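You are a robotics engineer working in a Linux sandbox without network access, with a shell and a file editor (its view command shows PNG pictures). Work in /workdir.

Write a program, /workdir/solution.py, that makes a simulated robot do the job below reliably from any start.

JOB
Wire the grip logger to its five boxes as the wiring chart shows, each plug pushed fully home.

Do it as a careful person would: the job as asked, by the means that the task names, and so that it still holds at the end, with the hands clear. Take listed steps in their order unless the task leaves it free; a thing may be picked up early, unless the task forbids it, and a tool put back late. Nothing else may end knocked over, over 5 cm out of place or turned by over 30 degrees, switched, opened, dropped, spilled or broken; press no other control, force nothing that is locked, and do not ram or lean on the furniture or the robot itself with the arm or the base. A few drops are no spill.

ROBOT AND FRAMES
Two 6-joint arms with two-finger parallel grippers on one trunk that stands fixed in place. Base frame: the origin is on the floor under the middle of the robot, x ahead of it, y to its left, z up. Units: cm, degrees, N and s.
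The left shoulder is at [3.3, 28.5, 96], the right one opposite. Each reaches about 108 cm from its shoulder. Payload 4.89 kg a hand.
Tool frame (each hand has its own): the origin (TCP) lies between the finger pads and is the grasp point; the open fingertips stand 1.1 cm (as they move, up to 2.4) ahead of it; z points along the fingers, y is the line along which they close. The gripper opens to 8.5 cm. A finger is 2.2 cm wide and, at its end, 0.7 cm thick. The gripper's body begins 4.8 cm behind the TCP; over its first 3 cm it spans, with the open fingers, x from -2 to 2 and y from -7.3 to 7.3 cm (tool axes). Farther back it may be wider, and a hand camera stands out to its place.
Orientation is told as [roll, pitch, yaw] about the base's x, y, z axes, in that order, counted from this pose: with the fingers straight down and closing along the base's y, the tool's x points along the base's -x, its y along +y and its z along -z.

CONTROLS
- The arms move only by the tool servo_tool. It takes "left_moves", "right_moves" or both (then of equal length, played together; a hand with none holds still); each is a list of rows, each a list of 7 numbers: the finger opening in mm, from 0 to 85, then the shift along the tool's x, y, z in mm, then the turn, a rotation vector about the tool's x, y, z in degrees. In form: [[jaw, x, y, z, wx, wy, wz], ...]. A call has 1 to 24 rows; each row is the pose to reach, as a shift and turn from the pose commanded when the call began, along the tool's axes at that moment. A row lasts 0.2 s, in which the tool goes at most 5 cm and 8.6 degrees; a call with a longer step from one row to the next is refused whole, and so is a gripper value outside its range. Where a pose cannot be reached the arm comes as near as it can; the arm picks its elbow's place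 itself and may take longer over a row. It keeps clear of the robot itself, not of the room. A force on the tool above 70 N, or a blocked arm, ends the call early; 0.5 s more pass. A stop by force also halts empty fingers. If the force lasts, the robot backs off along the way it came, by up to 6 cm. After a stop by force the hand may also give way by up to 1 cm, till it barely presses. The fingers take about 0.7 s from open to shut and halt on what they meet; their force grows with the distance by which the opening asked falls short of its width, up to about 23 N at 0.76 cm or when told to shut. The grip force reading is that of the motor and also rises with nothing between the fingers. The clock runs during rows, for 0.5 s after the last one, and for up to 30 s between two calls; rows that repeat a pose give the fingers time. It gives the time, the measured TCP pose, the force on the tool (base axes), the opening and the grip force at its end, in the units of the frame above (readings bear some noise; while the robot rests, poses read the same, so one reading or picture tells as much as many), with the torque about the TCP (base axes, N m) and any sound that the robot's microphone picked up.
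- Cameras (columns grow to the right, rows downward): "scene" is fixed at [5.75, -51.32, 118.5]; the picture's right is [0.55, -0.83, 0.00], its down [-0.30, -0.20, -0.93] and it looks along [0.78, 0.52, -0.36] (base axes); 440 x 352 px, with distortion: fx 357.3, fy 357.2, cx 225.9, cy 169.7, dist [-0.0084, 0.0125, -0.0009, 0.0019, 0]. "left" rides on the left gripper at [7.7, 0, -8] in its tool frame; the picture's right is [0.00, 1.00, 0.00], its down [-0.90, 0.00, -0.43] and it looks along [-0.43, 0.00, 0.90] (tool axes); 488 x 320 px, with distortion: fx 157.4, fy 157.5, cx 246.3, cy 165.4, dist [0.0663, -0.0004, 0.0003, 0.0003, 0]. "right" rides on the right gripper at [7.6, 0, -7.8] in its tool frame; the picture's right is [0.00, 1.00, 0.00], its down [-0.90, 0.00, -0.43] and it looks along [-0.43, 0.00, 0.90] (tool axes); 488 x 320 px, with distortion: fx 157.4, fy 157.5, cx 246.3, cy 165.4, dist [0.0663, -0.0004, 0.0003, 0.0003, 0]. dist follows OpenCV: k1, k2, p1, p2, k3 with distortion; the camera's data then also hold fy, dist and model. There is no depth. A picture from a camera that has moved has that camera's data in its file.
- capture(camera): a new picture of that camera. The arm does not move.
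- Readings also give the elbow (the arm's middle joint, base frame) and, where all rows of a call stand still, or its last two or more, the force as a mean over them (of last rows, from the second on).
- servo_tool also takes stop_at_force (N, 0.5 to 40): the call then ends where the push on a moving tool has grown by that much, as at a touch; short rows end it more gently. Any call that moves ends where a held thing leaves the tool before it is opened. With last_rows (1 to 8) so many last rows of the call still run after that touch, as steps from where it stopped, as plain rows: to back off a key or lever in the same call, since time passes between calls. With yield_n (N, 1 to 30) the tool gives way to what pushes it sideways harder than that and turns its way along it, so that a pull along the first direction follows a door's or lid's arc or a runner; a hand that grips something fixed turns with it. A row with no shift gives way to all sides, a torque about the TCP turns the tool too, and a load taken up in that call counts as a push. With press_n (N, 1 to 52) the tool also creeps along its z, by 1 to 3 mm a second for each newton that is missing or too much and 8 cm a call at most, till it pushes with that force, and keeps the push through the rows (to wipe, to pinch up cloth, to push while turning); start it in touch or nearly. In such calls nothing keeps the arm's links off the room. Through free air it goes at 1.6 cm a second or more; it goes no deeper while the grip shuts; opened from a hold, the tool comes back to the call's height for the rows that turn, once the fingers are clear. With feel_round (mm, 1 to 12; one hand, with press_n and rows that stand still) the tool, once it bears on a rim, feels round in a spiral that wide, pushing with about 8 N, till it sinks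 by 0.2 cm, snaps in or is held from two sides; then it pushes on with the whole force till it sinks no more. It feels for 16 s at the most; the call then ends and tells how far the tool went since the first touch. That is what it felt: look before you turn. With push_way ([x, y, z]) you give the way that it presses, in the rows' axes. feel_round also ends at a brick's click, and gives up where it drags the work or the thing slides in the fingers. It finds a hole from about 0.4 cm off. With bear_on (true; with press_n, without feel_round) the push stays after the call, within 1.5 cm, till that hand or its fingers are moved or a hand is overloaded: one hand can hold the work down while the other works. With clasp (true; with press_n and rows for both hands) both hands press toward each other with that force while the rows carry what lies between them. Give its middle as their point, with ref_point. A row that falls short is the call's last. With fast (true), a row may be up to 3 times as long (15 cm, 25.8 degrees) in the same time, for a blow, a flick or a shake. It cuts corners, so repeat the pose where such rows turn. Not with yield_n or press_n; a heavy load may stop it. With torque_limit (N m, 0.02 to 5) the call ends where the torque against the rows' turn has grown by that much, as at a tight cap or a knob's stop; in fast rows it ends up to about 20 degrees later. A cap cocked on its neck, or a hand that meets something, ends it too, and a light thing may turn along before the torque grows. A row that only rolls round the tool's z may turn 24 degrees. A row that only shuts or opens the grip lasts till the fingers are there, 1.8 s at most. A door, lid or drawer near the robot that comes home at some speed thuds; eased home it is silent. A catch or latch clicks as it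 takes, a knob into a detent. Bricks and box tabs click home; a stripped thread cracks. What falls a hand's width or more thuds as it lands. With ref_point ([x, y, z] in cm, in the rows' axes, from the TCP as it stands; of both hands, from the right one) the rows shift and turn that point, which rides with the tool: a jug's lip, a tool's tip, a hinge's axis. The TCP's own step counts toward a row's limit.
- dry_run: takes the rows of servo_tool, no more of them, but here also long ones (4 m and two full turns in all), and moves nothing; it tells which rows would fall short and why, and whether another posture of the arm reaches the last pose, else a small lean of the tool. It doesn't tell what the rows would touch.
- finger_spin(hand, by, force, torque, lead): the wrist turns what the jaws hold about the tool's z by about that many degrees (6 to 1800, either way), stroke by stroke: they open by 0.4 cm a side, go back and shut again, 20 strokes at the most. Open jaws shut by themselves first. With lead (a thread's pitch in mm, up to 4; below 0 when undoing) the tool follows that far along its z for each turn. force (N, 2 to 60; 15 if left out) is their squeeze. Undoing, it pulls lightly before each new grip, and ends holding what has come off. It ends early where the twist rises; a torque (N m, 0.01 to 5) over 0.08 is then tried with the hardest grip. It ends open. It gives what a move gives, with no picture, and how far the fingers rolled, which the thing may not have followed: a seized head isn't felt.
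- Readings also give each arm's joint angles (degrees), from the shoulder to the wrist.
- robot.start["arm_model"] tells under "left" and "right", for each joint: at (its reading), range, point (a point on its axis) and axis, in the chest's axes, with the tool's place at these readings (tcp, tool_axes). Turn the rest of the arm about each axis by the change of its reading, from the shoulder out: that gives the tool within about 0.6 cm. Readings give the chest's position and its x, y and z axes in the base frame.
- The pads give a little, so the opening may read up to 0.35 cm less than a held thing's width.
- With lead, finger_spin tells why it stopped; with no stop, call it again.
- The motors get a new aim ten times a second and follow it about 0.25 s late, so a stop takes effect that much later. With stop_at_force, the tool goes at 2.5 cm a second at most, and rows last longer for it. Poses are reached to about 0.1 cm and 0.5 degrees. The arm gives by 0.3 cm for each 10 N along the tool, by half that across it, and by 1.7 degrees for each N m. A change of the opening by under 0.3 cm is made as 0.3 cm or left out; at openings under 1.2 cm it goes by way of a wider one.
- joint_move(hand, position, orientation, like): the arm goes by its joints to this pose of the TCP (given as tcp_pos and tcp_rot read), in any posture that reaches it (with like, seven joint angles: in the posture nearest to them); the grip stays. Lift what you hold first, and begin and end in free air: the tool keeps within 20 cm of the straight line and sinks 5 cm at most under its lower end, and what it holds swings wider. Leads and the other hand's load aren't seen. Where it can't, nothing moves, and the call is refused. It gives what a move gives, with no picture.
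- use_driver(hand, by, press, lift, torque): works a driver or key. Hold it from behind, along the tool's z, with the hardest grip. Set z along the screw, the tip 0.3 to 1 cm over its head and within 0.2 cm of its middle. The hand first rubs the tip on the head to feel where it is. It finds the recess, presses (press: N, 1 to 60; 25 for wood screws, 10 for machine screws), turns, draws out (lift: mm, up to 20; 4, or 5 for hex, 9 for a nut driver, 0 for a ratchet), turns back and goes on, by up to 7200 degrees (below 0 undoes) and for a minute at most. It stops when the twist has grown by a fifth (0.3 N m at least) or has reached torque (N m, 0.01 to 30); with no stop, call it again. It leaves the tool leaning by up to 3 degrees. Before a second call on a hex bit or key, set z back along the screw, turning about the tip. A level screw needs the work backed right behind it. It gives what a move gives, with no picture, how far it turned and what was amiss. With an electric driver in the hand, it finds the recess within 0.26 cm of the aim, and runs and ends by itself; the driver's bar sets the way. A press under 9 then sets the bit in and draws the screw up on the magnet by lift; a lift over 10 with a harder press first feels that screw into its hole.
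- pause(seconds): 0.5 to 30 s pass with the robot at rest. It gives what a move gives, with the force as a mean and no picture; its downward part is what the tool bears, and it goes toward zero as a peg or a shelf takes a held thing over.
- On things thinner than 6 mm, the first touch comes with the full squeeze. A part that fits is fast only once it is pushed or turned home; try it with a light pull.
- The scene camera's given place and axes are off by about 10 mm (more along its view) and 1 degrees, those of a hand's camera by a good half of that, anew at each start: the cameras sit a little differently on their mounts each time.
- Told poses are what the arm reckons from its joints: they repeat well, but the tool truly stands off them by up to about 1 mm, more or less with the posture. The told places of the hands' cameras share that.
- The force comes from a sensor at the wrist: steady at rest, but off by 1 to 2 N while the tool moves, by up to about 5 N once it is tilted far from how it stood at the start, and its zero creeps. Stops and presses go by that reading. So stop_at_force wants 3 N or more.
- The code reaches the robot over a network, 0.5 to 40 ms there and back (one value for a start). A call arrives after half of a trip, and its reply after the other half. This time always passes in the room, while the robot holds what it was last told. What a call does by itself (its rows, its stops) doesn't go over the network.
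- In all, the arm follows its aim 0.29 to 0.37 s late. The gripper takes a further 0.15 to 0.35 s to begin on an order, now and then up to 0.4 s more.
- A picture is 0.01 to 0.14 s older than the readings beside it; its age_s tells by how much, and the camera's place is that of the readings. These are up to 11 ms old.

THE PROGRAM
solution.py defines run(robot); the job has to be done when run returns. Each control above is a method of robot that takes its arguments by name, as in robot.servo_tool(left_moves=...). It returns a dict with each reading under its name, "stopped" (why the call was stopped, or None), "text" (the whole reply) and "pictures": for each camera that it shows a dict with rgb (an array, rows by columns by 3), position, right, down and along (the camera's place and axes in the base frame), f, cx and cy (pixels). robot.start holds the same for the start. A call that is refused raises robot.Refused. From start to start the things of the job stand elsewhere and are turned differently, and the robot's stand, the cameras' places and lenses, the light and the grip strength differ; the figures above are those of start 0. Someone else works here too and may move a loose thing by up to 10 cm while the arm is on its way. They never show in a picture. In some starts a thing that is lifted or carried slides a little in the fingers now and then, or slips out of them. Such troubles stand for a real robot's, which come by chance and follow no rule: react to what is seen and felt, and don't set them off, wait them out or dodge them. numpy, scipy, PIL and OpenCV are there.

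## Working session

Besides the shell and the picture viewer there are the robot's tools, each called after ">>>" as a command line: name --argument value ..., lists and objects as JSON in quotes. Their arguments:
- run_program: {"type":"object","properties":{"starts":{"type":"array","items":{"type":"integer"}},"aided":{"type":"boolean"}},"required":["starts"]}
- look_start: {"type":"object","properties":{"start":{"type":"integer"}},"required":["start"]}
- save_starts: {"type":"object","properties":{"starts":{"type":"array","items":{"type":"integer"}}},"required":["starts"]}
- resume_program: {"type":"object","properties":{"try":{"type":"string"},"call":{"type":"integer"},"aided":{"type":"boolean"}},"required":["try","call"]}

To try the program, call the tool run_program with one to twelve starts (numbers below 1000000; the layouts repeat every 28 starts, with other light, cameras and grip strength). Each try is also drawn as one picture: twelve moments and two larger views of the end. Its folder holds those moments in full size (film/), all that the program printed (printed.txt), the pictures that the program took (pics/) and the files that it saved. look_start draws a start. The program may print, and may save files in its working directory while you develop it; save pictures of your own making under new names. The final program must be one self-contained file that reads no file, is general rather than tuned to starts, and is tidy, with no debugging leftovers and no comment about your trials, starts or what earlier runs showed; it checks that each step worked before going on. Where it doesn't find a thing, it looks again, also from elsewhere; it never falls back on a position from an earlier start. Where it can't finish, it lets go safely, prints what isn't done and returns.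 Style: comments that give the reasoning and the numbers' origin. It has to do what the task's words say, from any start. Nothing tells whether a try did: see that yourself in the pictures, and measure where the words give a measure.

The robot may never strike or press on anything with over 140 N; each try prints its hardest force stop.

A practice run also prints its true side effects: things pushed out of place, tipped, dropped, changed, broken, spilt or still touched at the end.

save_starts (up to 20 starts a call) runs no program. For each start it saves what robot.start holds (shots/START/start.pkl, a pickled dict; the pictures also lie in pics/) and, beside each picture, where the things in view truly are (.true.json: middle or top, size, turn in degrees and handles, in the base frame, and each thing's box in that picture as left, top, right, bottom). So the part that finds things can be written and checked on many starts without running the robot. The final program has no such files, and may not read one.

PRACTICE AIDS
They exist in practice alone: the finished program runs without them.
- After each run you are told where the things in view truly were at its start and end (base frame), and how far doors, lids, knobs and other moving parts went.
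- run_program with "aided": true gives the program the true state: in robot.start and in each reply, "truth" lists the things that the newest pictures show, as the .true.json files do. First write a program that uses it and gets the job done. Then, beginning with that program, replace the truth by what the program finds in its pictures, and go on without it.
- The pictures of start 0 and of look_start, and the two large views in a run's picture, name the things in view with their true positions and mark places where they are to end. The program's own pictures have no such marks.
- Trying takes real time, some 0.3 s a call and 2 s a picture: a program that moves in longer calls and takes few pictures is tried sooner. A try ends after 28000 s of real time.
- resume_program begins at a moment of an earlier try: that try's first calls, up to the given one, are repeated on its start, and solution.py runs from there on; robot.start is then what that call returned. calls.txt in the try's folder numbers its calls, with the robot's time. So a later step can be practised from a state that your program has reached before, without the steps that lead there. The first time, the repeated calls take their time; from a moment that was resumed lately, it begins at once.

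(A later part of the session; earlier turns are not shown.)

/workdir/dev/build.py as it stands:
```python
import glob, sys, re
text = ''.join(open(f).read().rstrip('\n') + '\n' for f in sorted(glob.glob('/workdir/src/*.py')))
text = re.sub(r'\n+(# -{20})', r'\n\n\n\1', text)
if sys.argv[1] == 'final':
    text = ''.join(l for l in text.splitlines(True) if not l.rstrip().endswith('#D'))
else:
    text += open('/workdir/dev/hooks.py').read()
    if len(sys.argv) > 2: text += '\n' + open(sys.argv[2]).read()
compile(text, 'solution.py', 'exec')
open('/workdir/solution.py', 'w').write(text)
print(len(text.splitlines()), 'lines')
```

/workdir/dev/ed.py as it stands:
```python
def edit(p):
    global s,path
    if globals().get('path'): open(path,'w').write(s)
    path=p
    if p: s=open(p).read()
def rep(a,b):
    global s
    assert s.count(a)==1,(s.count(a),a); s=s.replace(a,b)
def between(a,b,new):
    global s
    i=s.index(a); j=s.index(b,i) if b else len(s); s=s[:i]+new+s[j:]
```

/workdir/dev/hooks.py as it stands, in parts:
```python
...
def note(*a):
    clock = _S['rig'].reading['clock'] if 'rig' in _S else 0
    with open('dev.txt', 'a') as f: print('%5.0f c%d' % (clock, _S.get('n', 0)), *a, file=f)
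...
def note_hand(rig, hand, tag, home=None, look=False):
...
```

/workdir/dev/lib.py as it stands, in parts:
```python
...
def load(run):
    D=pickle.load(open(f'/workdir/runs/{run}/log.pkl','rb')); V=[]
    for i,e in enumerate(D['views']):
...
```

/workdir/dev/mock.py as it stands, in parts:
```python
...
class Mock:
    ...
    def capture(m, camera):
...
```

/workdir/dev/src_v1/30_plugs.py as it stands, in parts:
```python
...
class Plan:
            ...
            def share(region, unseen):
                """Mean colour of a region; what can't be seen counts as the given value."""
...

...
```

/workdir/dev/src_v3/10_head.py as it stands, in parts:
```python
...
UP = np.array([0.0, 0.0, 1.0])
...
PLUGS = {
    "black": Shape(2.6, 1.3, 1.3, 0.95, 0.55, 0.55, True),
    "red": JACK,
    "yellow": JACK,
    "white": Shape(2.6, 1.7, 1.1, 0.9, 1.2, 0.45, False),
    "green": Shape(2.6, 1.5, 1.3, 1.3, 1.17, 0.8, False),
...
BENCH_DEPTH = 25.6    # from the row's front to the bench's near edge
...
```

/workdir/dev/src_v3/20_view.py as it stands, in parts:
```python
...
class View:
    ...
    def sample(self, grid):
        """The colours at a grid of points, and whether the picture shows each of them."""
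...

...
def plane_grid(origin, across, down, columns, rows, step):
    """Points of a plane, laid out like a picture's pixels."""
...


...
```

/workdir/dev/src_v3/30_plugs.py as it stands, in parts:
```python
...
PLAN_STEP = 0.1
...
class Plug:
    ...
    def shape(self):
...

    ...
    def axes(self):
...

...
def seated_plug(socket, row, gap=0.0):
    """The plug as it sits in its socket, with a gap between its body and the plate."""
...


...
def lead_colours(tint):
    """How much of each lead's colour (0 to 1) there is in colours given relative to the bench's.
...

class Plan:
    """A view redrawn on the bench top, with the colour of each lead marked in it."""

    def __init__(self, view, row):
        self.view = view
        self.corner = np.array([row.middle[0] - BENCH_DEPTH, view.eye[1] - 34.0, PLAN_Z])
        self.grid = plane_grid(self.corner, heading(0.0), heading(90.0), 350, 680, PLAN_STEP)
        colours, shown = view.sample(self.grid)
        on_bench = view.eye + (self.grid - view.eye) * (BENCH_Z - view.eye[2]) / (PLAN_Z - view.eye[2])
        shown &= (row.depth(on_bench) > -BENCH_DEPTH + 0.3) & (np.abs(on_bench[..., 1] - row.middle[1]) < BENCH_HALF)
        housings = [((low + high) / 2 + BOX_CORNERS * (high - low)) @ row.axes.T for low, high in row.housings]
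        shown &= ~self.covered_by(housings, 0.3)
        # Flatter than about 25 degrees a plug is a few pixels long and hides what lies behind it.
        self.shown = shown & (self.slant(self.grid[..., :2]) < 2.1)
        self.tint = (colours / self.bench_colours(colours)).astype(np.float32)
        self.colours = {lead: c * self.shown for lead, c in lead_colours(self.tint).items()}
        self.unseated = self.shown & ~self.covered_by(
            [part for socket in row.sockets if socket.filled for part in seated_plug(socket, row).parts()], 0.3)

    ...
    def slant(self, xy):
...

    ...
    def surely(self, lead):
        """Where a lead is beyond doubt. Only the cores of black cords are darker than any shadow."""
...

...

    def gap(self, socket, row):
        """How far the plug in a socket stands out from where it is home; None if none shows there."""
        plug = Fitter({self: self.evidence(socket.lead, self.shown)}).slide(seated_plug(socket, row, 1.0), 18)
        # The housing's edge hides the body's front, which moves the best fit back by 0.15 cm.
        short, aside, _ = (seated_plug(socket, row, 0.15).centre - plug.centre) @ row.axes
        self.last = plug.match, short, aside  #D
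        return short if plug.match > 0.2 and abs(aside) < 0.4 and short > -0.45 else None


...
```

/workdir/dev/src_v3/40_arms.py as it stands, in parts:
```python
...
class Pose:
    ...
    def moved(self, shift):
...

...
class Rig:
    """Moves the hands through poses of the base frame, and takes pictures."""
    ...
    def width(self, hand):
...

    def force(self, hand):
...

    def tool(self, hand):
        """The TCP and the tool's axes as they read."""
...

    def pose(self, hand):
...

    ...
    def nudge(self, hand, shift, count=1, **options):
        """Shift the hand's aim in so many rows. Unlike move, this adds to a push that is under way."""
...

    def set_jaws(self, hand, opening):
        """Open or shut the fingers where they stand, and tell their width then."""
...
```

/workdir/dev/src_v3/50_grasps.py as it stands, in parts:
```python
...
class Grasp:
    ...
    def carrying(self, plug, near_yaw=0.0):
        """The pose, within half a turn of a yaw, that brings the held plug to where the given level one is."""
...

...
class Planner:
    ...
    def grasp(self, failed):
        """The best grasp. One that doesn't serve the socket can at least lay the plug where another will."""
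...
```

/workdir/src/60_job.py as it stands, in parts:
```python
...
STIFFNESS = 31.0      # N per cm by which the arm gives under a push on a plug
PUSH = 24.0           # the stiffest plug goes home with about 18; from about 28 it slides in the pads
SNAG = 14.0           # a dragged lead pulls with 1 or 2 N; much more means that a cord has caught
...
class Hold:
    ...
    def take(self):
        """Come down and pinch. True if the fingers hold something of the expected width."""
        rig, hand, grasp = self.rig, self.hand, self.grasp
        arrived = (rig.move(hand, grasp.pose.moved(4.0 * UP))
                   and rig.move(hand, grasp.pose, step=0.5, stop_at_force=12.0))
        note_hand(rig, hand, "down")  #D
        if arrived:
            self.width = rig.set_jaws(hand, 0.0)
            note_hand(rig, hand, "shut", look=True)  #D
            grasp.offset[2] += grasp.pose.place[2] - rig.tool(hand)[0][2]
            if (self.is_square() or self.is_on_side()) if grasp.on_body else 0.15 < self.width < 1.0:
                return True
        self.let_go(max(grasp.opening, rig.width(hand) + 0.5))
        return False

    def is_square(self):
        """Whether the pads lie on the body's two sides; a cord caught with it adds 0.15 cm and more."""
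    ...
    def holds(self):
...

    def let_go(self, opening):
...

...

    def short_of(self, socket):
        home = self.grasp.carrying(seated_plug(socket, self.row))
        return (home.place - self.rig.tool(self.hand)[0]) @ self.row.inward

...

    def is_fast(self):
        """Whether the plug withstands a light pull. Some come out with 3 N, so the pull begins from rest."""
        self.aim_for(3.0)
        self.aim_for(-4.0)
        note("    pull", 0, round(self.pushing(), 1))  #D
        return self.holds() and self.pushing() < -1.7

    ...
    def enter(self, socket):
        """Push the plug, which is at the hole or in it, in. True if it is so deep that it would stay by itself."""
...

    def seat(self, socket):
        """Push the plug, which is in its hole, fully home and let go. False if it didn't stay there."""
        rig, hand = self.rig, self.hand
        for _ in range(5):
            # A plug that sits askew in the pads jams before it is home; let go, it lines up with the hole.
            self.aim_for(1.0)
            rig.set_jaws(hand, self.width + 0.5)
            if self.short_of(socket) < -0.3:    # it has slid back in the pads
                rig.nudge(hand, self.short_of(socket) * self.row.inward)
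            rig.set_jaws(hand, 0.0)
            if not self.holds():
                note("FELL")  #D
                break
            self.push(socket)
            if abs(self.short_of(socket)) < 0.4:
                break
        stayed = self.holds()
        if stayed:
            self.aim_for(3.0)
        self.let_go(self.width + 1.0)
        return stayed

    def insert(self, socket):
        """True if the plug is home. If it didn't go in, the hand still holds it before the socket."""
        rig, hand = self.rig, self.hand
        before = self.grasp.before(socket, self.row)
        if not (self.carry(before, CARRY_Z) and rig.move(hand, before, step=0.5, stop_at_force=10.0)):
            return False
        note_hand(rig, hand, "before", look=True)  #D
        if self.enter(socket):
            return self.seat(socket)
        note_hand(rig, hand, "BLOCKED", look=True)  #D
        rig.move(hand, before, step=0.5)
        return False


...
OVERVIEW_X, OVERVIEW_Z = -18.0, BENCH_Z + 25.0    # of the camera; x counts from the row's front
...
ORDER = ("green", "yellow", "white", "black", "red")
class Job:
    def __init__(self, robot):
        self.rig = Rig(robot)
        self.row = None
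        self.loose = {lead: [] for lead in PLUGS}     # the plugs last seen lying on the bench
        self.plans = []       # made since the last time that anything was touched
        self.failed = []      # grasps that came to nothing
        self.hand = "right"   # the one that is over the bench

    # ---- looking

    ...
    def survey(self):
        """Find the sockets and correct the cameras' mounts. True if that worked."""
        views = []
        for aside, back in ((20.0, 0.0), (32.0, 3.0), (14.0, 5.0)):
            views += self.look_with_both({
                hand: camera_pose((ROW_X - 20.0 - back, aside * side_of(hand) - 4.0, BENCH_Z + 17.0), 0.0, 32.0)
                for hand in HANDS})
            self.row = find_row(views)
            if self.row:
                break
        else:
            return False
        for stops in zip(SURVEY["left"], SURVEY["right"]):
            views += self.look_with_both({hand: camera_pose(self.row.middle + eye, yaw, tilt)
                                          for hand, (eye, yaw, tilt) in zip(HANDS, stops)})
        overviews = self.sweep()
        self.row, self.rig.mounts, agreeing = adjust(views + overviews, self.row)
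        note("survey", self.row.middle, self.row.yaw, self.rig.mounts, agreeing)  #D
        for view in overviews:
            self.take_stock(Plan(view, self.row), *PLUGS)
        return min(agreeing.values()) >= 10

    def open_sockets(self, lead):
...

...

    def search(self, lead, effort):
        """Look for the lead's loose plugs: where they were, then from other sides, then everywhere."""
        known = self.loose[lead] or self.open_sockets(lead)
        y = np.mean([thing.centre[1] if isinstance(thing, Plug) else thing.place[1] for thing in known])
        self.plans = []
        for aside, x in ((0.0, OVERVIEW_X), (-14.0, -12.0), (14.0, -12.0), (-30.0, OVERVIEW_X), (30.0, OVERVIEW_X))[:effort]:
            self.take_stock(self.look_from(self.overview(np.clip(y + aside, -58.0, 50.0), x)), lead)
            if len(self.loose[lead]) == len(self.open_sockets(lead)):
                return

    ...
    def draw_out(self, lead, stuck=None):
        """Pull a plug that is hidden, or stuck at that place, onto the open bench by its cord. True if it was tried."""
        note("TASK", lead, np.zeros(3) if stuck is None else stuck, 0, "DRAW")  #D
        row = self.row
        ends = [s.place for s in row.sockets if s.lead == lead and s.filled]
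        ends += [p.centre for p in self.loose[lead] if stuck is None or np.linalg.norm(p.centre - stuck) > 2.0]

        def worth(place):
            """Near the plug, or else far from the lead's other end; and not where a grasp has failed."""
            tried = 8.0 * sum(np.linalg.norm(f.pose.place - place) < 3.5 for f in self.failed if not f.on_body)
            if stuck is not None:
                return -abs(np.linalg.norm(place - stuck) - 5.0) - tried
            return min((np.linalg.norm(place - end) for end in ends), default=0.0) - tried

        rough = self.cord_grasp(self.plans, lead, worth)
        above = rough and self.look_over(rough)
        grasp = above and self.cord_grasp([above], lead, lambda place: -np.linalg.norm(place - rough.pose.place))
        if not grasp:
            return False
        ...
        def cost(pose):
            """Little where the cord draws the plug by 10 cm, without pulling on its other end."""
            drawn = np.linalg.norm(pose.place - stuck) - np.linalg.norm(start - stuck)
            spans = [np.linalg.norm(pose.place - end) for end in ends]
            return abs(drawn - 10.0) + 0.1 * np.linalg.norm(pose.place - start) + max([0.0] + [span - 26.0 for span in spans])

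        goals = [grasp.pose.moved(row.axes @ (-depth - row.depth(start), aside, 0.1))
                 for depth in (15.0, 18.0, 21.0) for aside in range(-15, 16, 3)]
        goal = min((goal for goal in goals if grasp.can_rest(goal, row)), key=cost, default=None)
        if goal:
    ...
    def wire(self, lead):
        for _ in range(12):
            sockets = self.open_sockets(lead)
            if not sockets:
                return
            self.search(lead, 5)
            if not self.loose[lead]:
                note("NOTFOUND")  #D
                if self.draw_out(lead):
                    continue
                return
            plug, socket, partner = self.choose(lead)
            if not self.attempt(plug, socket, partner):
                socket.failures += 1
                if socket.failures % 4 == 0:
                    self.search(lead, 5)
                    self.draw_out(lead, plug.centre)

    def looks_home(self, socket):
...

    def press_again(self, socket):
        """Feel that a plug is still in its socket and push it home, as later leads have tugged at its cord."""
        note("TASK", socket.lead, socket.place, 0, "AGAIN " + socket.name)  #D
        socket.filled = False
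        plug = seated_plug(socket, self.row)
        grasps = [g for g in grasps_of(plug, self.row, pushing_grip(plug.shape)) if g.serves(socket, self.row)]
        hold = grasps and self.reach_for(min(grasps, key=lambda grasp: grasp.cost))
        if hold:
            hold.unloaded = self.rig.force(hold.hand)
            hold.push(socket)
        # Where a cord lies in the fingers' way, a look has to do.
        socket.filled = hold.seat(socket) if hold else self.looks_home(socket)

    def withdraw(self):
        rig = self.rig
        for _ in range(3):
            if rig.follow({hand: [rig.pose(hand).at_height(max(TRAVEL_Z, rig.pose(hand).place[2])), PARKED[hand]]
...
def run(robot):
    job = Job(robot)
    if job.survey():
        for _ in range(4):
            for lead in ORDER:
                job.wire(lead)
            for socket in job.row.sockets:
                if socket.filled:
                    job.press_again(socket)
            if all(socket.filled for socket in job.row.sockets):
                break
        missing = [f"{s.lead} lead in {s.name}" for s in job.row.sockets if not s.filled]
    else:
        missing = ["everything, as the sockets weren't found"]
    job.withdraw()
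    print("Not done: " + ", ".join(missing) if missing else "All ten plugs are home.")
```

>>> resume_program --try "014_start4" --call 167 --aided true

```text
start 4: the program ran to its end; ended at 321 s after 14 calls; force stops 0; side effects: lg yellow lead b is still touched; picture: runs/015_start4/film.png
truly, at the start (base frame, cm): black lead middle [76.5, -0.4, 74.2]; black plug middle [67.7, -5.0, 74.6], turned 83.0 degrees; black plug middle [69.2, 6.4, 74.6], turned 83.0 degrees; red lead middle [81.0, 24.1, 74.3]; red plug middle [70.6, 22.1, 74.7], turned 54.0 degrees; red plug middle [77.4, 31.3, 74.7], turned 54.0 degrees; yellow lead middle [82.6, -9.8, 74.3]; yellow plug middle [75.2, -13.0, 74.7], turned 88.0 degrees; yellow plug middle [77.8, -0.5, 74.7], turned 81.0 degrees; white lead middle [78.5, -51.6, 74.2]; white plug middle [68.9, -53.6, 74.5], turned 66.0 degrees; white plug middle [73.5, -43.2, 74.5], turned 66.0 degrees; green lead middle [79.3, -23.4, 74.2]; green plug middle [71.7, -29.4, 74.6], turned 92.0 degrees; green plug middle [71.2, -18.0, 74.6], turned 92.0 degrees
truly, at the end (base frame, cm): black lead middle [76.6, -0.2, 74.2]; black plug middle [67.7, -4.9, 74.6], turned 82.0 degrees; black plug middle [69.2, 6.4, 74.6], turned 84.0 degrees; red lead middle [81.0, 24.1, 74.3]; red plug middle [70.6, 22.1, 74.7], turned 54.0 degrees; red plug middle [77.4, 31.3, 74.7], turned 54.0 degrees; yellow lead middle [75.9, -17.1, 75.9]; yellow plug middle [85.9, -25.5, 77.6], turned -90.0 degrees; yellow plug middle [84.9, -7.0, 77.5], turned -90.0 degrees; white lead middle [78.5, -51.6, 74.2]; white plug middle [68.9, -53.6, 74.5], turned 66.0 degrees; white plug middle [73.5, -43.2, 74.5], turned 66.0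 degrees; green lead middle [76.6, -30.8, 75.2]; green plug middle [85.2, -45.5, 77.6], turned -90.0 degrees; green plug middle [85.2, -15.8, 77.6], turned -90.0 degrees; wiring chart middle [117.8, 0.4, 87.3], turned -83.0 degrees
start [83.09 -7.06 79.65] [0.5, -5.9, -0.3] F [-0.4  1.8  8.1] T [0.07, 0.28, 0.06] 1.48
    [([84.9, -7.0, 77.5], 92, -90.0)]
relax [83.09 -7.07 79.64] [0.5, -6.0, -0.3] F [-0.2  1.9  8.1] T [0.05, 0.3, 0.04] 1.48
open [83.1  -7.07 79.67] [0.5, -5.7, -0.2] F [ 0.1  0.  -1.1] T [-0.01, 0.01, 0.0] 1.96
    [([84.9, -7.1, 77.6], 90, -90.0)]
shut [83.09 -7.07 79.67] [0.5, -5.7, -0.2] F [-0.1 -0.1 -1. ] T [0.01, 0.0, 0.03] 1.48
push12 [83.08 -7.05 79.63] [0.1, -6.2, -0.2] F [-12.7  -1.7  10.6] T [0.02, -0.06, -0.06] 1.48
push18 [83.08 -7.05 79.63] [0.1, -6.0, -0.2] F [-16.3  -2.   11.8] T [0.02, 0.03, -0.07] 1.48
push24 [83.11 -7.04 79.61] [0.1, -5.6, -0.2] F [-23.8  -3.9  14. ] T [-0.05, 0.18, -0.07] 1.48
push24 [83.11 -7.05 79.61] [0.1, -5.5, -0.2] F [-23.5  -3.8  13.6] T [-0.03, 0.2, -0.06] 1.48
push26 [83.13 -7.05 79.6 ] [0.1, -5.3, -0.2] F [-27.2  -3.3  13.8] T [-0.06, 0.3, -0.09] 1.48
push28 [83.12 -7.05 79.58] [0.1, -5.3, -0.2] F [-27.1  -3.6  13.8] T [-0.01, 0.31, -0.07] 1.48
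push30 [83.14 -7.04 79.57] [0.0, -5.0, -0.2] F [-29.9  -5.1  14.4] T [-0.06, 0.4, -0.09] 1.48
push30 [83.14 -7.04 79.57] [0.0, -5.0, -0.3] F [-30.   -4.9  14.3] T [-0.07, 0.37, -0.09] 1.48
    [([84.9, -7.0, 77.5], 91, -90.0)]
```

```bash
cd /workdir && cat > dev/x_jam.py <<'EOF'
def run(robot):
    rig = Rig(robot); hand = 'right'; rig.jaws[hand] = 0.0; X = np.array([1.0, 0, 0])
    def show(tag):
        r = rig.reading; print(tag, rig.tool(hand)[0], r['right_tcp_rot'], 'F', rig.force(hand), 'T', r['right_wrist_torque'], rig.width(hand))
    def truth():
        r = robot.capture(camera=hand); print('   ', [(t['centre'], t['tilt'], t['yaw']) for t in r['truth'] if t['name'] == 'yellow plug' and t['centre'][1] > -12])
    def aim(f, give=0.0):
        F = rig.force(hand); s = (f + F[0]) / 31; rig.nudge(hand, s * X + give * F * (0, 1, 1), math.ceil(abs(s) / .35) or 1)
    aim(1); rig.set_jaws(hand, 2.0); rig.set_jaws(hand, 0.0); show('shut')
    aim(22); show('push')
    for k in range(8):
        aim(22, 1 / 100); show('give')
    truth()
EOF
python3 dev/build.py dev dev/x_jam.py
```

```text
1656 lines
```

>>> resume_program --try "014_start4" --call 167 --aided true

```text
start 4: the program ran to its end; ended at 322 s after 13 calls; force stops 0; side effects: lg yellow lead b is still touched; picture: runs/016_start4/film.png
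truly, at the start (base frame, cm): black lead middle [76.5, -0.4, 74.2]; black plug middle [67.7, -5.0, 74.6], turned 83.0 degrees; black plug middle [69.2, 6.4, 74.6], turned 83.0 degrees; red lead middle [81.0, 24.1, 74.3]; red plug middle [70.6, 22.1, 74.7], turned 54.0 degrees; red plug middle [77.4, 31.3, 74.7], turned 54.0 degrees; yellow lead middle [82.6, -9.8, 74.3]; yellow plug middle [75.2, -13.0, 74.7], turned 88.0 degrees; yellow plug middle [77.8, -0.5, 74.7], turned 81.0 degrees; white lead middle [78.5, -51.6, 74.2]; white plug middle [68.9, -53.6, 74.5], turned 66.0 degrees; white plug middle [73.5, -43.2, 74.5], turned 66.0 degrees; green lead middle [79.3, -23.4, 74.2]; green plug middle [71.7, -29.4, 74.6], turned 92.0 degrees; green plug middle [71.2, -18.0, 74.6], turned 92.0 degrees
truly, at the end (base frame, cm): black lead middle [76.6, -0.2, 74.2]; black plug middle [67.7, -4.9, 74.6], turned 82.0 degrees; black plug middle [69.2, 6.4, 74.6], turned 84.0 degrees; red lead middle [81.0, 24.1, 74.3]; red plug middle [70.6, 22.1, 74.7], turned 54.0 degrees; red plug middle [77.4, 31.3, 74.7], turned 54.0 degrees; yellow lead middle [76.3, -16.9, 75.9]; yellow plug middle [85.9, -25.5, 77.6], turned -90.0 degrees; yellow plug middle [85.9, -7.0, 77.6], turned -90.0 degrees; white lead middle [78.5, -51.6, 74.2]; white plug middle [68.9, -53.6, 74.5], turned 66.0 degrees; white plug middle [73.5, -43.2, 74.5], turned 66.0 degrees; green lead middle [76.6, -30.8, 75.2]; green plug middle [85.2, -45.5, 77.6], turned -90.0 degrees; green plug middle [85.2, -15.8, 77.6], turned -90.0 degrees; wiring chart middle [117.8, 0.4, 87.3], turned -83.0 degrees
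shut [83.09 -7.07 79.67] [0.5, -5.7, -0.2] F [ 0.3 -0.2 -0.9] T [0.04, 0.05, 0.02] 1.48
push [83.11 -7.04 79.61] [0.0, -5.5, -0.2] F [-23.5  -4.1  13.9] T [-0.02, 0.18, -0.07] 1.48
give [83.11 -7.05 79.61] [0.2, -5.5, -0.2] F [-19.8  -2.2   9.8] T [0.08, 0.14, -0.04] 1.48
give [83.11 -7.06 79.61] [0.2, -5.5, -0.2] F [-19.   -1.7   7.8] T [0.07, 0.15, -0.03] 1.48
give [83.16 -7.05 79.63] [0.2, -5.3, -0.1] F [-22.4  -1.3   8.5] T [0.05, 0.17, -0.03] 1.48
give [83.32 -7.07 79.62] [0.3, -5.2, -0.1] F [-16.9  -0.3   5.3] T [0.1, 0.27, 0.02] 1.48
give [83.47 -7.07 79.63] [0.3, -5.1, 0.0] F [-15.3   0.2   3.2] T [0.09, 0.33, 0.04] 1.48
give [83.67 -7.08 79.64] [0.3, -5.1, 0.0] F [-14.9   0.5   2.4] T [0.08, 0.3, 0.06] 1.48
give [83.95 -7.07 79.65] [0.3, -5.1, -0.1] F [-15.4   0.3   2.4] T [0.06, 0.33, 0.05] 1.48
give [84.16 -7.07 79.62] [0.3, -5.2, -0.1] F [-13.6   0.8   1.1] T [0.07, 0.32, 0.05] 1.48
    [([85.9, -7.0, 77.6], 91, -90.0)]
```

```bash
cd /workdir && export OMP_NUM_THREADS=1 OPENBLAS_NUM_THREADS=1; cat > /tmp/e.py <<'EOF'
exec(open('/workdir/dev/ed.py').read())
edit('/workdir/src/30_plugs.py')
rep('''class Plan:
    """A view redrawn''','''def leads_across(socket, row, views):
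    """The leads whose cords hang across a socket's plate, where a plug would pinch them."""
    z, y = np.abs(np.mgrid[-10:11, -10:11] * PLAN_STEP)
    plate = (y > socket.shape.pin_width / 2 + 0.25) | (z > socket.shape.pin_height / 2 + 0.25)
    left = row.axes[:, 1]
    grid = plane_grid(socket.place + left + UP, -left, -UP, 21, 21, PLAN_STEP)
    shares = []
    for view in views:
        colours, shown = view.sample(grid)
        sight = socket.place - view.eye
        if shown.all() and sight @ row.inward > 0.55 * np.linalg.norm(sight):
            tint = colours / np.maximum(np.median(colours[plate], axis=0), 1.0)
            shares.append({lead: colour[plate].mean() for lead, colour in lead_colours(tint).items()})
    print(socket.name, len(shares), {l: round(float(np.median([s[l] for s in shares])), 2) for l in PLUGS}) if VERBOSE else 0  #D
    # A cord right across covers a third of the plate.
    return [lead for lead in PLUGS if shares and np.median([share[lead] for share in shares]) > 0.1]


VERBOSE = False  #D
class Plan:
    """A view redrawn''')
rep('''        self.shown = shown & (self.slant(self.grid[..., :2]) < 2.1)
''','''        self.shown = shown & (self.slant(self.grid[..., :2]) < 2.1)
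        self.brink = row.depth(on_bench) < -BENCH_DEPTH + 1.3
''')
rep('''    def gap(self, socket, row):''','''    def overhang(self, lead):
        """The place where the lead's cord runs over the bench's near edge, or None."""
        # A cord leaves about 45 cells in the last centimetre before the edge.
        amounts = cv2.boxFilter(self.surely(lead) * self.brink, -1, (15, 15), normalize=False)
        return self.grid[np.unravel_index(amounts.argmax(), amounts.shape)] if amounts.max() > 20.0 else None

    def gap(self, socket, row):''')
edit('/workdir/src/60_job.py')
rep('''PUSH = 24.0  ''','''SIDE_STIFFNESS = 50.0     # the same across the push, where it is 30 to 45; more keeps the yielding calm
PUSH = 24.0  ''')
between('''    def short_of(self, socket):''','''    def is_fast(self):''','''    def way_home(self, socket):
        return self.grasp.carrying(seated_plug(socket, self.row)).place - self.rig.tool(self.hand)[0]

    def short_of(self, socket):
        return self.way_home(socket) @ self.row.inward

    def pushing(self):
        return (self.unloaded - self.rig.force(self.hand)) @ self.row.inward

    def side_load(self):
        return self.rig.force(self.hand) - self.unloaded + self.pushing() * self.row.inward

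    def aim_for(self, force, yielding=False):
        """Shift the hand's aim by as much as gives that push if the plug stays where it is."""
        shift = (force - self.pushing()) / STIFFNESS * self.row.inward + yielding * self.side_load() / SIDE_STIFFNESS
        self.rig.nudge(self.hand, shift, math.ceil(np.linalg.norm(shift) / 0.35) or 1)

    def push(self, socket, straight=False):
        """Push till the plug stops. A straight push, for a pin in its hole, also yields sideways.

        A stretched arm bears down with half the force of its push, which can jam the pin.
        """
        for _ in range(12):
            firm = self.pushing() > PUSH - 2.5 and not (straight and np.linalg.norm(self.side_load()) > 4.5)
            if firm or self.short_of(socket) < -0.5 or not self.holds():
                break
            self.aim_for(PUSH, straight)
        note("    push", round(self.short_of(socket), 2), round(self.pushing(), 1), self.rig.width(self.hand), _, self.side_load())  #D

''')
rep('''                return False
        self.push(socket)
        return self.holds() and''','''                return False
        self.push(socket, straight=self.short_of(socket) > 0.4)
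        return self.holds() and''')
between('''    def seat(self, socket):''','''    def insert(self, socket):''','''    def seat(self, socket):
        """Push the plug, which is in its hole, fully home, and only then let go. True if that was done."""
        rig, hand = self.rig, self.hand
        for _ in range(4):
            # A plug that sits askew in the pads jams before it is home; let go, it lines up with the hole.
            self.aim_for(1.0, yielding=True)
            rig.set_jaws(hand, self.width + 0.5)
            # The hand may have yielded, or the plug may have slid back in the pads.
            astray = self.way_home(socket) - max(self.short_of(socket), 0.0) * self.row.inward
            if np.linalg.norm(astray) > 0.3:
                rig.nudge(hand, astray)
            rig.set_jaws(hand, 0.0)
            if not self.holds():
                note("FELL")  #D
                break
            self.push(socket, straight=True)
            if abs(self.short_of(socket)) < 0.4:
                self.aim_for(3.0, yielding=True)
                self.let_go(self.width + 1.0)
                return True
        return False

''')
rep('''        if self.enter(socket):
            return self.seat(socket)
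        note_hand(rig, hand, "BLOCKED", look=True)  #D
''','''        if self.enter(socket) and self.seat(socket):
            return True
        note_hand(rig, hand, "BLOCKED", look=True)  #D
        self.aim_for(0.0, yielding=True)
''')
rep('''        if hold:
            hold.unloaded = self.rig.force(hold.hand)
            hold.push(socket)
        # Where a cord lies in the fingers' way, a look has to do.
        socket.filled = hold.seat(socket) if hold else self.looks_home(socket)
''','''        if hold:
            hold.unloaded = self.rig.force(hold.hand)
            hold.push(socket)
            socket.filled = hold.seat(socket)
            if not socket.filled:
                hold.let_go(hold.grasp.opening)
        # Where a cord lies in the fingers' way, a look has to do.
        socket.filled = socket.filled or self.looks_home(socket)
''')
rep('''        self.hand = "right"   # the one that is over the bench
''','''        self.hand = "right"   # the one that is over the bench
        self.order = []       # of the leads
''')
rep('''        return min(agreeing.values()) >= 10
''','''        # A lead that hangs across another's socket has to be out of the way first.
        for lead in ORDER:
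            for socket in self.open_sockets(lead):
                self.order += leads_across(socket, self.row, views + overviews)
            self.order.append(lead)
        self.order = list(dict.fromkeys(self.order))
        note("ORDER", self.order) if tuple(self.order) != ORDER else 0  #D
        return min(agreeing.values()) >= 10
''')
rep('''            for lead in ORDER:
                job.wire(lead)''','''            for lead in job.order:
                job.wire(lead)''')
rep('''    def search(self, lead, effort):
        """Look for the lead's loose plugs: where they were, then from other sides, then everywhere."""''','''    def search(self, lead):
        """Look for the lead's loose plugs: where they were, then from other sides and from over the bench's edge."""''')
rep('''        for aside, x in ((0.0, OVERVIEW_X), (-14.0, -12.0), (14.0, -12.0), (-30.0, OVERVIEW_X), (30.0, OVERVIEW_X))[:effort]:
''','''        for aside, x in ((0.0, OVERVIEW_X), (-14.0, -12.0), (-30.0, OVERVIEW_X), (0.0, -BENCH_DEPTH),
                         (30.0, OVERVIEW_X), (14.0, -12.0)):
''')
s=s.replace('self.search(lead, 5)','self.search(lead)')
rep('''        """Pull a plug that is hidden, or stuck at that place, onto the open bench by its cord. True if it was tried."""
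        note("TASK", lead, np.zeros(3) if stuck is None else stuck, 0, "DRAW")  #D
        row = self.row
        ends = [s.place for s in row.sockets if s.lead == lead and s.filled]
        ends += [p.centre for p in self.loose[lead] if stuck is None or np.linalg.norm(p.centre - stuck) > 2.0]
''','''        """Pull a plug that is hidden, or stuck at that place, onto the open bench by its cord. True if it was tried."""
        row, stroke = self.row, 10.0
        ends = [s.place for s in row.sockets if s.lead == lead and s.filled]
        ends += [p.centre for p in self.loose[lead] if stuck is None or np.linalg.norm(p.centre - stuck) > 2.0]
        overhangs = [place for place in (plan.overhang(lead) for plan in self.plans) if place is not None]
        if stuck is None and overhangs:
            # A plug that hangs over the edge, by up to 20 cm, slides back unless it comes up in one go.
            stuck, stroke = overhangs[0], 24.0
        note("TASK", lead, np.zeros(3) if stuck is None else stuck, stroke, "DRAW")  #D
''')
rep('''            """Little where the cord draws the plug by 10 cm, without pulling on its other end."""
            drawn = np.linalg.norm(pose.place - stuck) - np.linalg.norm(start - stuck)
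            spans = [np.linalg.norm(pose.place - end) for end in ends]
            return abs(drawn - 10.0) + 0.1 * np.linalg.norm(pose.place - start) + max([0.0] + [span - 26.0 for span in spans])

        goals = [grasp.pose.moved(row.axes @ (-depth - row.depth(start), aside, 0.1))
                 for depth in (15.0, 18.0, 21.0) for aside in range(-15, 16, 3)]
''','''            """Little where the cord draws the plug by the stroke, to mid bench, without pulling on its other end."""
            drawn = np.linalg.norm(pose.place - stuck) - np.linalg.norm(start - stuck)
            strain = max([0.0] + [np.linalg.norm(pose.place - end) - 26.0 for end in ends])
            return (abs(drawn - stroke) + strain + 0.1 * np.linalg.norm(pose.place - start)
                    + 0.5 * abs(row.depth((pose.place + stuck) / 2) + BENCH_DEPTH / 2))

        goals = [grasp.pose.moved(row.axes @ (-depth - row.depth(start), aside, 0.1))
                 for depth in range(9, 22, 3) for aside in range(-24, 25, 3)]
''')
edit(None)
EOF
python3 /tmp/e.py; cat > /tmp/a.py <<'EOF'
exec(open('/workdir/dev/lib.py').read())
import os
for d in sorted(glob.glob('/workdir/runs/01[1-4]_*')):
    run=os.path.basename(d); V,row=load(run)
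    L={s.name:leads_across(s,row,V[:14]) for s in row.sockets}
    L={k:v for k,v in L.items() if v}
    if L: print(run,L)
VERBOSE=True
for run in ('014_start28','014_start24'):
    V,row=load(run); [leads_across(s,row,V[:14]) for s in row.sockets]
V,row=load('014_start23')
for i in (44,74,75,76,77,78,79,82,83): print(i,V[i].eye,[Plan(V[i],row).overhang(l) for l in PLUGS])
EOF
python3 /tmp/a.py; python3 dev/build.py dev; for s in 3 8; do timeout 280 python3 dev/mock.py $s 2>&1 | tail -2 & done; wait
```

```text
012_start3 {'CH B': ['yellow'], 'VIDEO': ['yellow']}
014_start26 {'POWER': ['yellow'], 'VIDEO': ['yellow']}
014_start27 {'POWER': ['yellow'], 'VIDEO': ['yellow']}
SUPPLY 5 {'black': 0.0, 'red': 0.07, 'yellow': 0.0, 'white': 0.0, 'green': 0.0}
LEFT FINGER 5 {'black': 0.0, 'red': 0.0, 'yellow': 0.0, 'white': 0.0, 'green': 0.0}
POWER 6 {'black': 0.0, 'red': 0.0, 'yellow': 0.0, 'white': 0.0, 'green': 0.0}
CH A 4 {'black': 0.0, 'red': 0.0, 'yellow': 0.0, 'white': 0.0, 'green': 0.0}
CH B 5 {'black': 0.0, 'red': 0.0, 'yellow': 0.0, 'white': 0.0, 'green': 0.0}
VIDEO 5 {'black': 0.0, 'red': 0.0, 'yellow': 0.0, 'white': 0.0, 'green': 0.0}
NET 4 {'black': 0.0, 'red': 0.0, 'yellow': 0.0, 'white': 0.01, 'green': 0.0}
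RIGHT FINGER 6 {'black': 0.0, 'red': 0.0, 'yellow': 0.0, 'white': 0.0, 'green': 0.0}
CAMERA 5 {'black': 0.0, 'red': 0.0, 'yellow': 0.0, 'white': 0.0, 'green': 0.0}
NETWORK 4 {'black': 0.0, 'red': 0.0, 'yellow': 0.0, 'white': 0.01, 'green': 0.0}
SUPPLY 5 {'black': 0.0, 'red': 0.0, 'yellow': 0.0, 'white': 0.01, 'green': 0.0}
LEFT FINGER 5 {'black': 0.0, 'red': 0.0, 'yellow': 0.0, 'white': 0.0, 'green': 0.0}
POWER 4 {'black': 0.0, 'red': 0.0, 'yellow': 0.0, 'white': 0.01, 'green': 0.0}
CH A 4 {'black': 0.0, 'red': 0.0, 'yellow': 0.0, 'white': 0.01, 'green': 0.0}
CH B 5 {'black': 0.0, 'red': 0.0, 'yellow': 0.0, 'white': 0.01, 'green': 0.0}
VIDEO 5 {'black': 0.0, 'red': 0.0, 'yellow': 0.0, 'white': 0.0, 'green': 0.0}
NET 4 {'black': 0.0, 'red': 0.0, 'yellow': 0.0, 'white': 0.0, 'green': 0.0}
RIGHT FINGER 6 {'black': 0.0, 'red': 0.0, 'yellow': 0.0, 'white': 0.0, 'green': 0.0}
CAMERA 5 {'black': 0.0, 'red': 0.0, 'yellow': 0.0, 'white': 0.0, 'green': 0.0}
NETWORK 4 {'black': 0.0, 'red': 0.0, 'yellow': 0.0, 'white': 0.01, 'green': 0.0}
44 [ 59.39 -14.01  94.95] [None, None, None, None, None]
74 [ 68.03   8.05 100.03] [None, None, None, None, None]
75 [ 74.06  -5.99 100.03] [None, None, None, None, None]
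76 [73.98 22.12 99.85] [None, None, None, None, None]
77 [ 68.06 -21.72  98.8 ] [None, None, None, None, None]
78 [68.07 38.   99.93] [None, None, None, None, None]
79 [60.65 12.92 95.98] [array([61.3 , 12.42, 74.5 ]), None, None, None, None]
82 [68.11  1.37 99.91] [None, None, None, None, None]
83 [ 74.13 -12.32  98.96] [None, None, None, None, None]
1697 lines
All ten plugs are home.
clock 647.3000000000029 calls 559 views 113
All ten plugs are home.
clock 644.6000000000031 calls 563 views 114
```

```bash
cd /workdir && export OMP_NUM_THREADS=1 OPENBLAS_NUM_THREADS=1; cat > /tmp/e.py <<'EOF'
exec(open('/workdir/dev/ed.py').read())
edit('/workdir/src/30_plugs.py')
between('''    print(socket.name, len(shares)''','''    # A cord right across''','')
rep('''    # A cord right across covers a third of the plate.''','''    # A cord right across covers a third of the plate, one along its rim a fifteenth.''')
rep('''> 0.1]


VERBOSE = False  #D
''','''> 0.035]


''')
edit(None)
EOF
python3 /tmp/e.py; cat > /tmp/a.py <<'EOF'
exec(open('/workdir/dev/lib.py').read())
import os
for d in sorted(glob.glob('/workdir/runs/01[1-4]_*')):
    run=os.path.basename(d); V,row=load(run)
    L={s.name:leads_across(s,row,V[:14]) for s in row.sockets}
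    L={k:v for k,v in L.items() if v}
    if L: print(run,L)
V,row=load('014_start23')
for i in list(range(43,48))+list(range(68,72))+[79,87,95,103,111,119,127,135,143,151]:
    P=Plan(V[i],row); a=[cv2.boxFilter(m*P.brink,-1,(15,15),normalize=False).max() for m in (P.surely('black'),P.colours['black'])]
    print(i,np.round(V[i].eye),np.round(a),end=' | ')
EOF
python3 /tmp/a.py
```

```text
011_start0 {'SUPPLY': ['red']}
012_start3 {'CH B': ['yellow'], 'VIDEO': ['yellow', 'white']}
014_start26 {'POWER': ['yellow'], 'VIDEO': ['yellow']}
014_start27 {'POWER': ['yellow'], 'CH A': ['yellow'], 'VIDEO': ['yellow', 'white']}
014_start28 {'SUPPLY': ['red']}
43 [ 68.   0. 100.] [16. 25.] | 44 [ 59. -14.  95.] [13. 33.] | 45 [72. -8. 95.] [22. 43.] | 46 [84. -1. 95.] [30. 56.] | 47 [ 75. -13.  84.] [5. 8.] | 68 [68. -1. 99.] [13. 20.] | 69 [81. 15. 96.] [0. 0.] | 70 [68.  9. 96.] [0. 0.] | 71 [56.  2. 96.] [18. 27.] | 79 [61. 13. 96.] [29. 39.] | 87 [60. 16. 96.] [41. 57.] | 95 [60. 20. 96.] [24. 39.] | 103 [60. 15. 96.] [39. 54.] | 111 [60. 17. 96.] [31. 45.] | 119 [60. 13. 96.] [37. 52.] | 127 [60. 23. 96.] [27. 38.] | 135 [60. 28. 96.] [28. 41.] | 143 [59. 20. 96.] [27. 40.] | 151 [61. 10. 96.] [31. 43.] | 
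```

```bash
cd /workdir && export OMP_NUM_THREADS=1 OPENBLAS_NUM_THREADS=1; cat > /tmp/e.py <<'EOF'
exec(open('/workdir/dev/ed.py').read())
edit('/workdir/src/30_plugs.py')
rep('''        # A cord leaves about 45 cells in the last centimetre before the edge.''','''        # A cord marks 15 to 45 cells in the last centimetre before the edge.''')
rep('amounts.max() > 20.0','amounts.max() > 10.0')
edit(None)
EOF
python3 /tmp/e.py; python3 dev/build.py dev
```

```text
1695 lines
```

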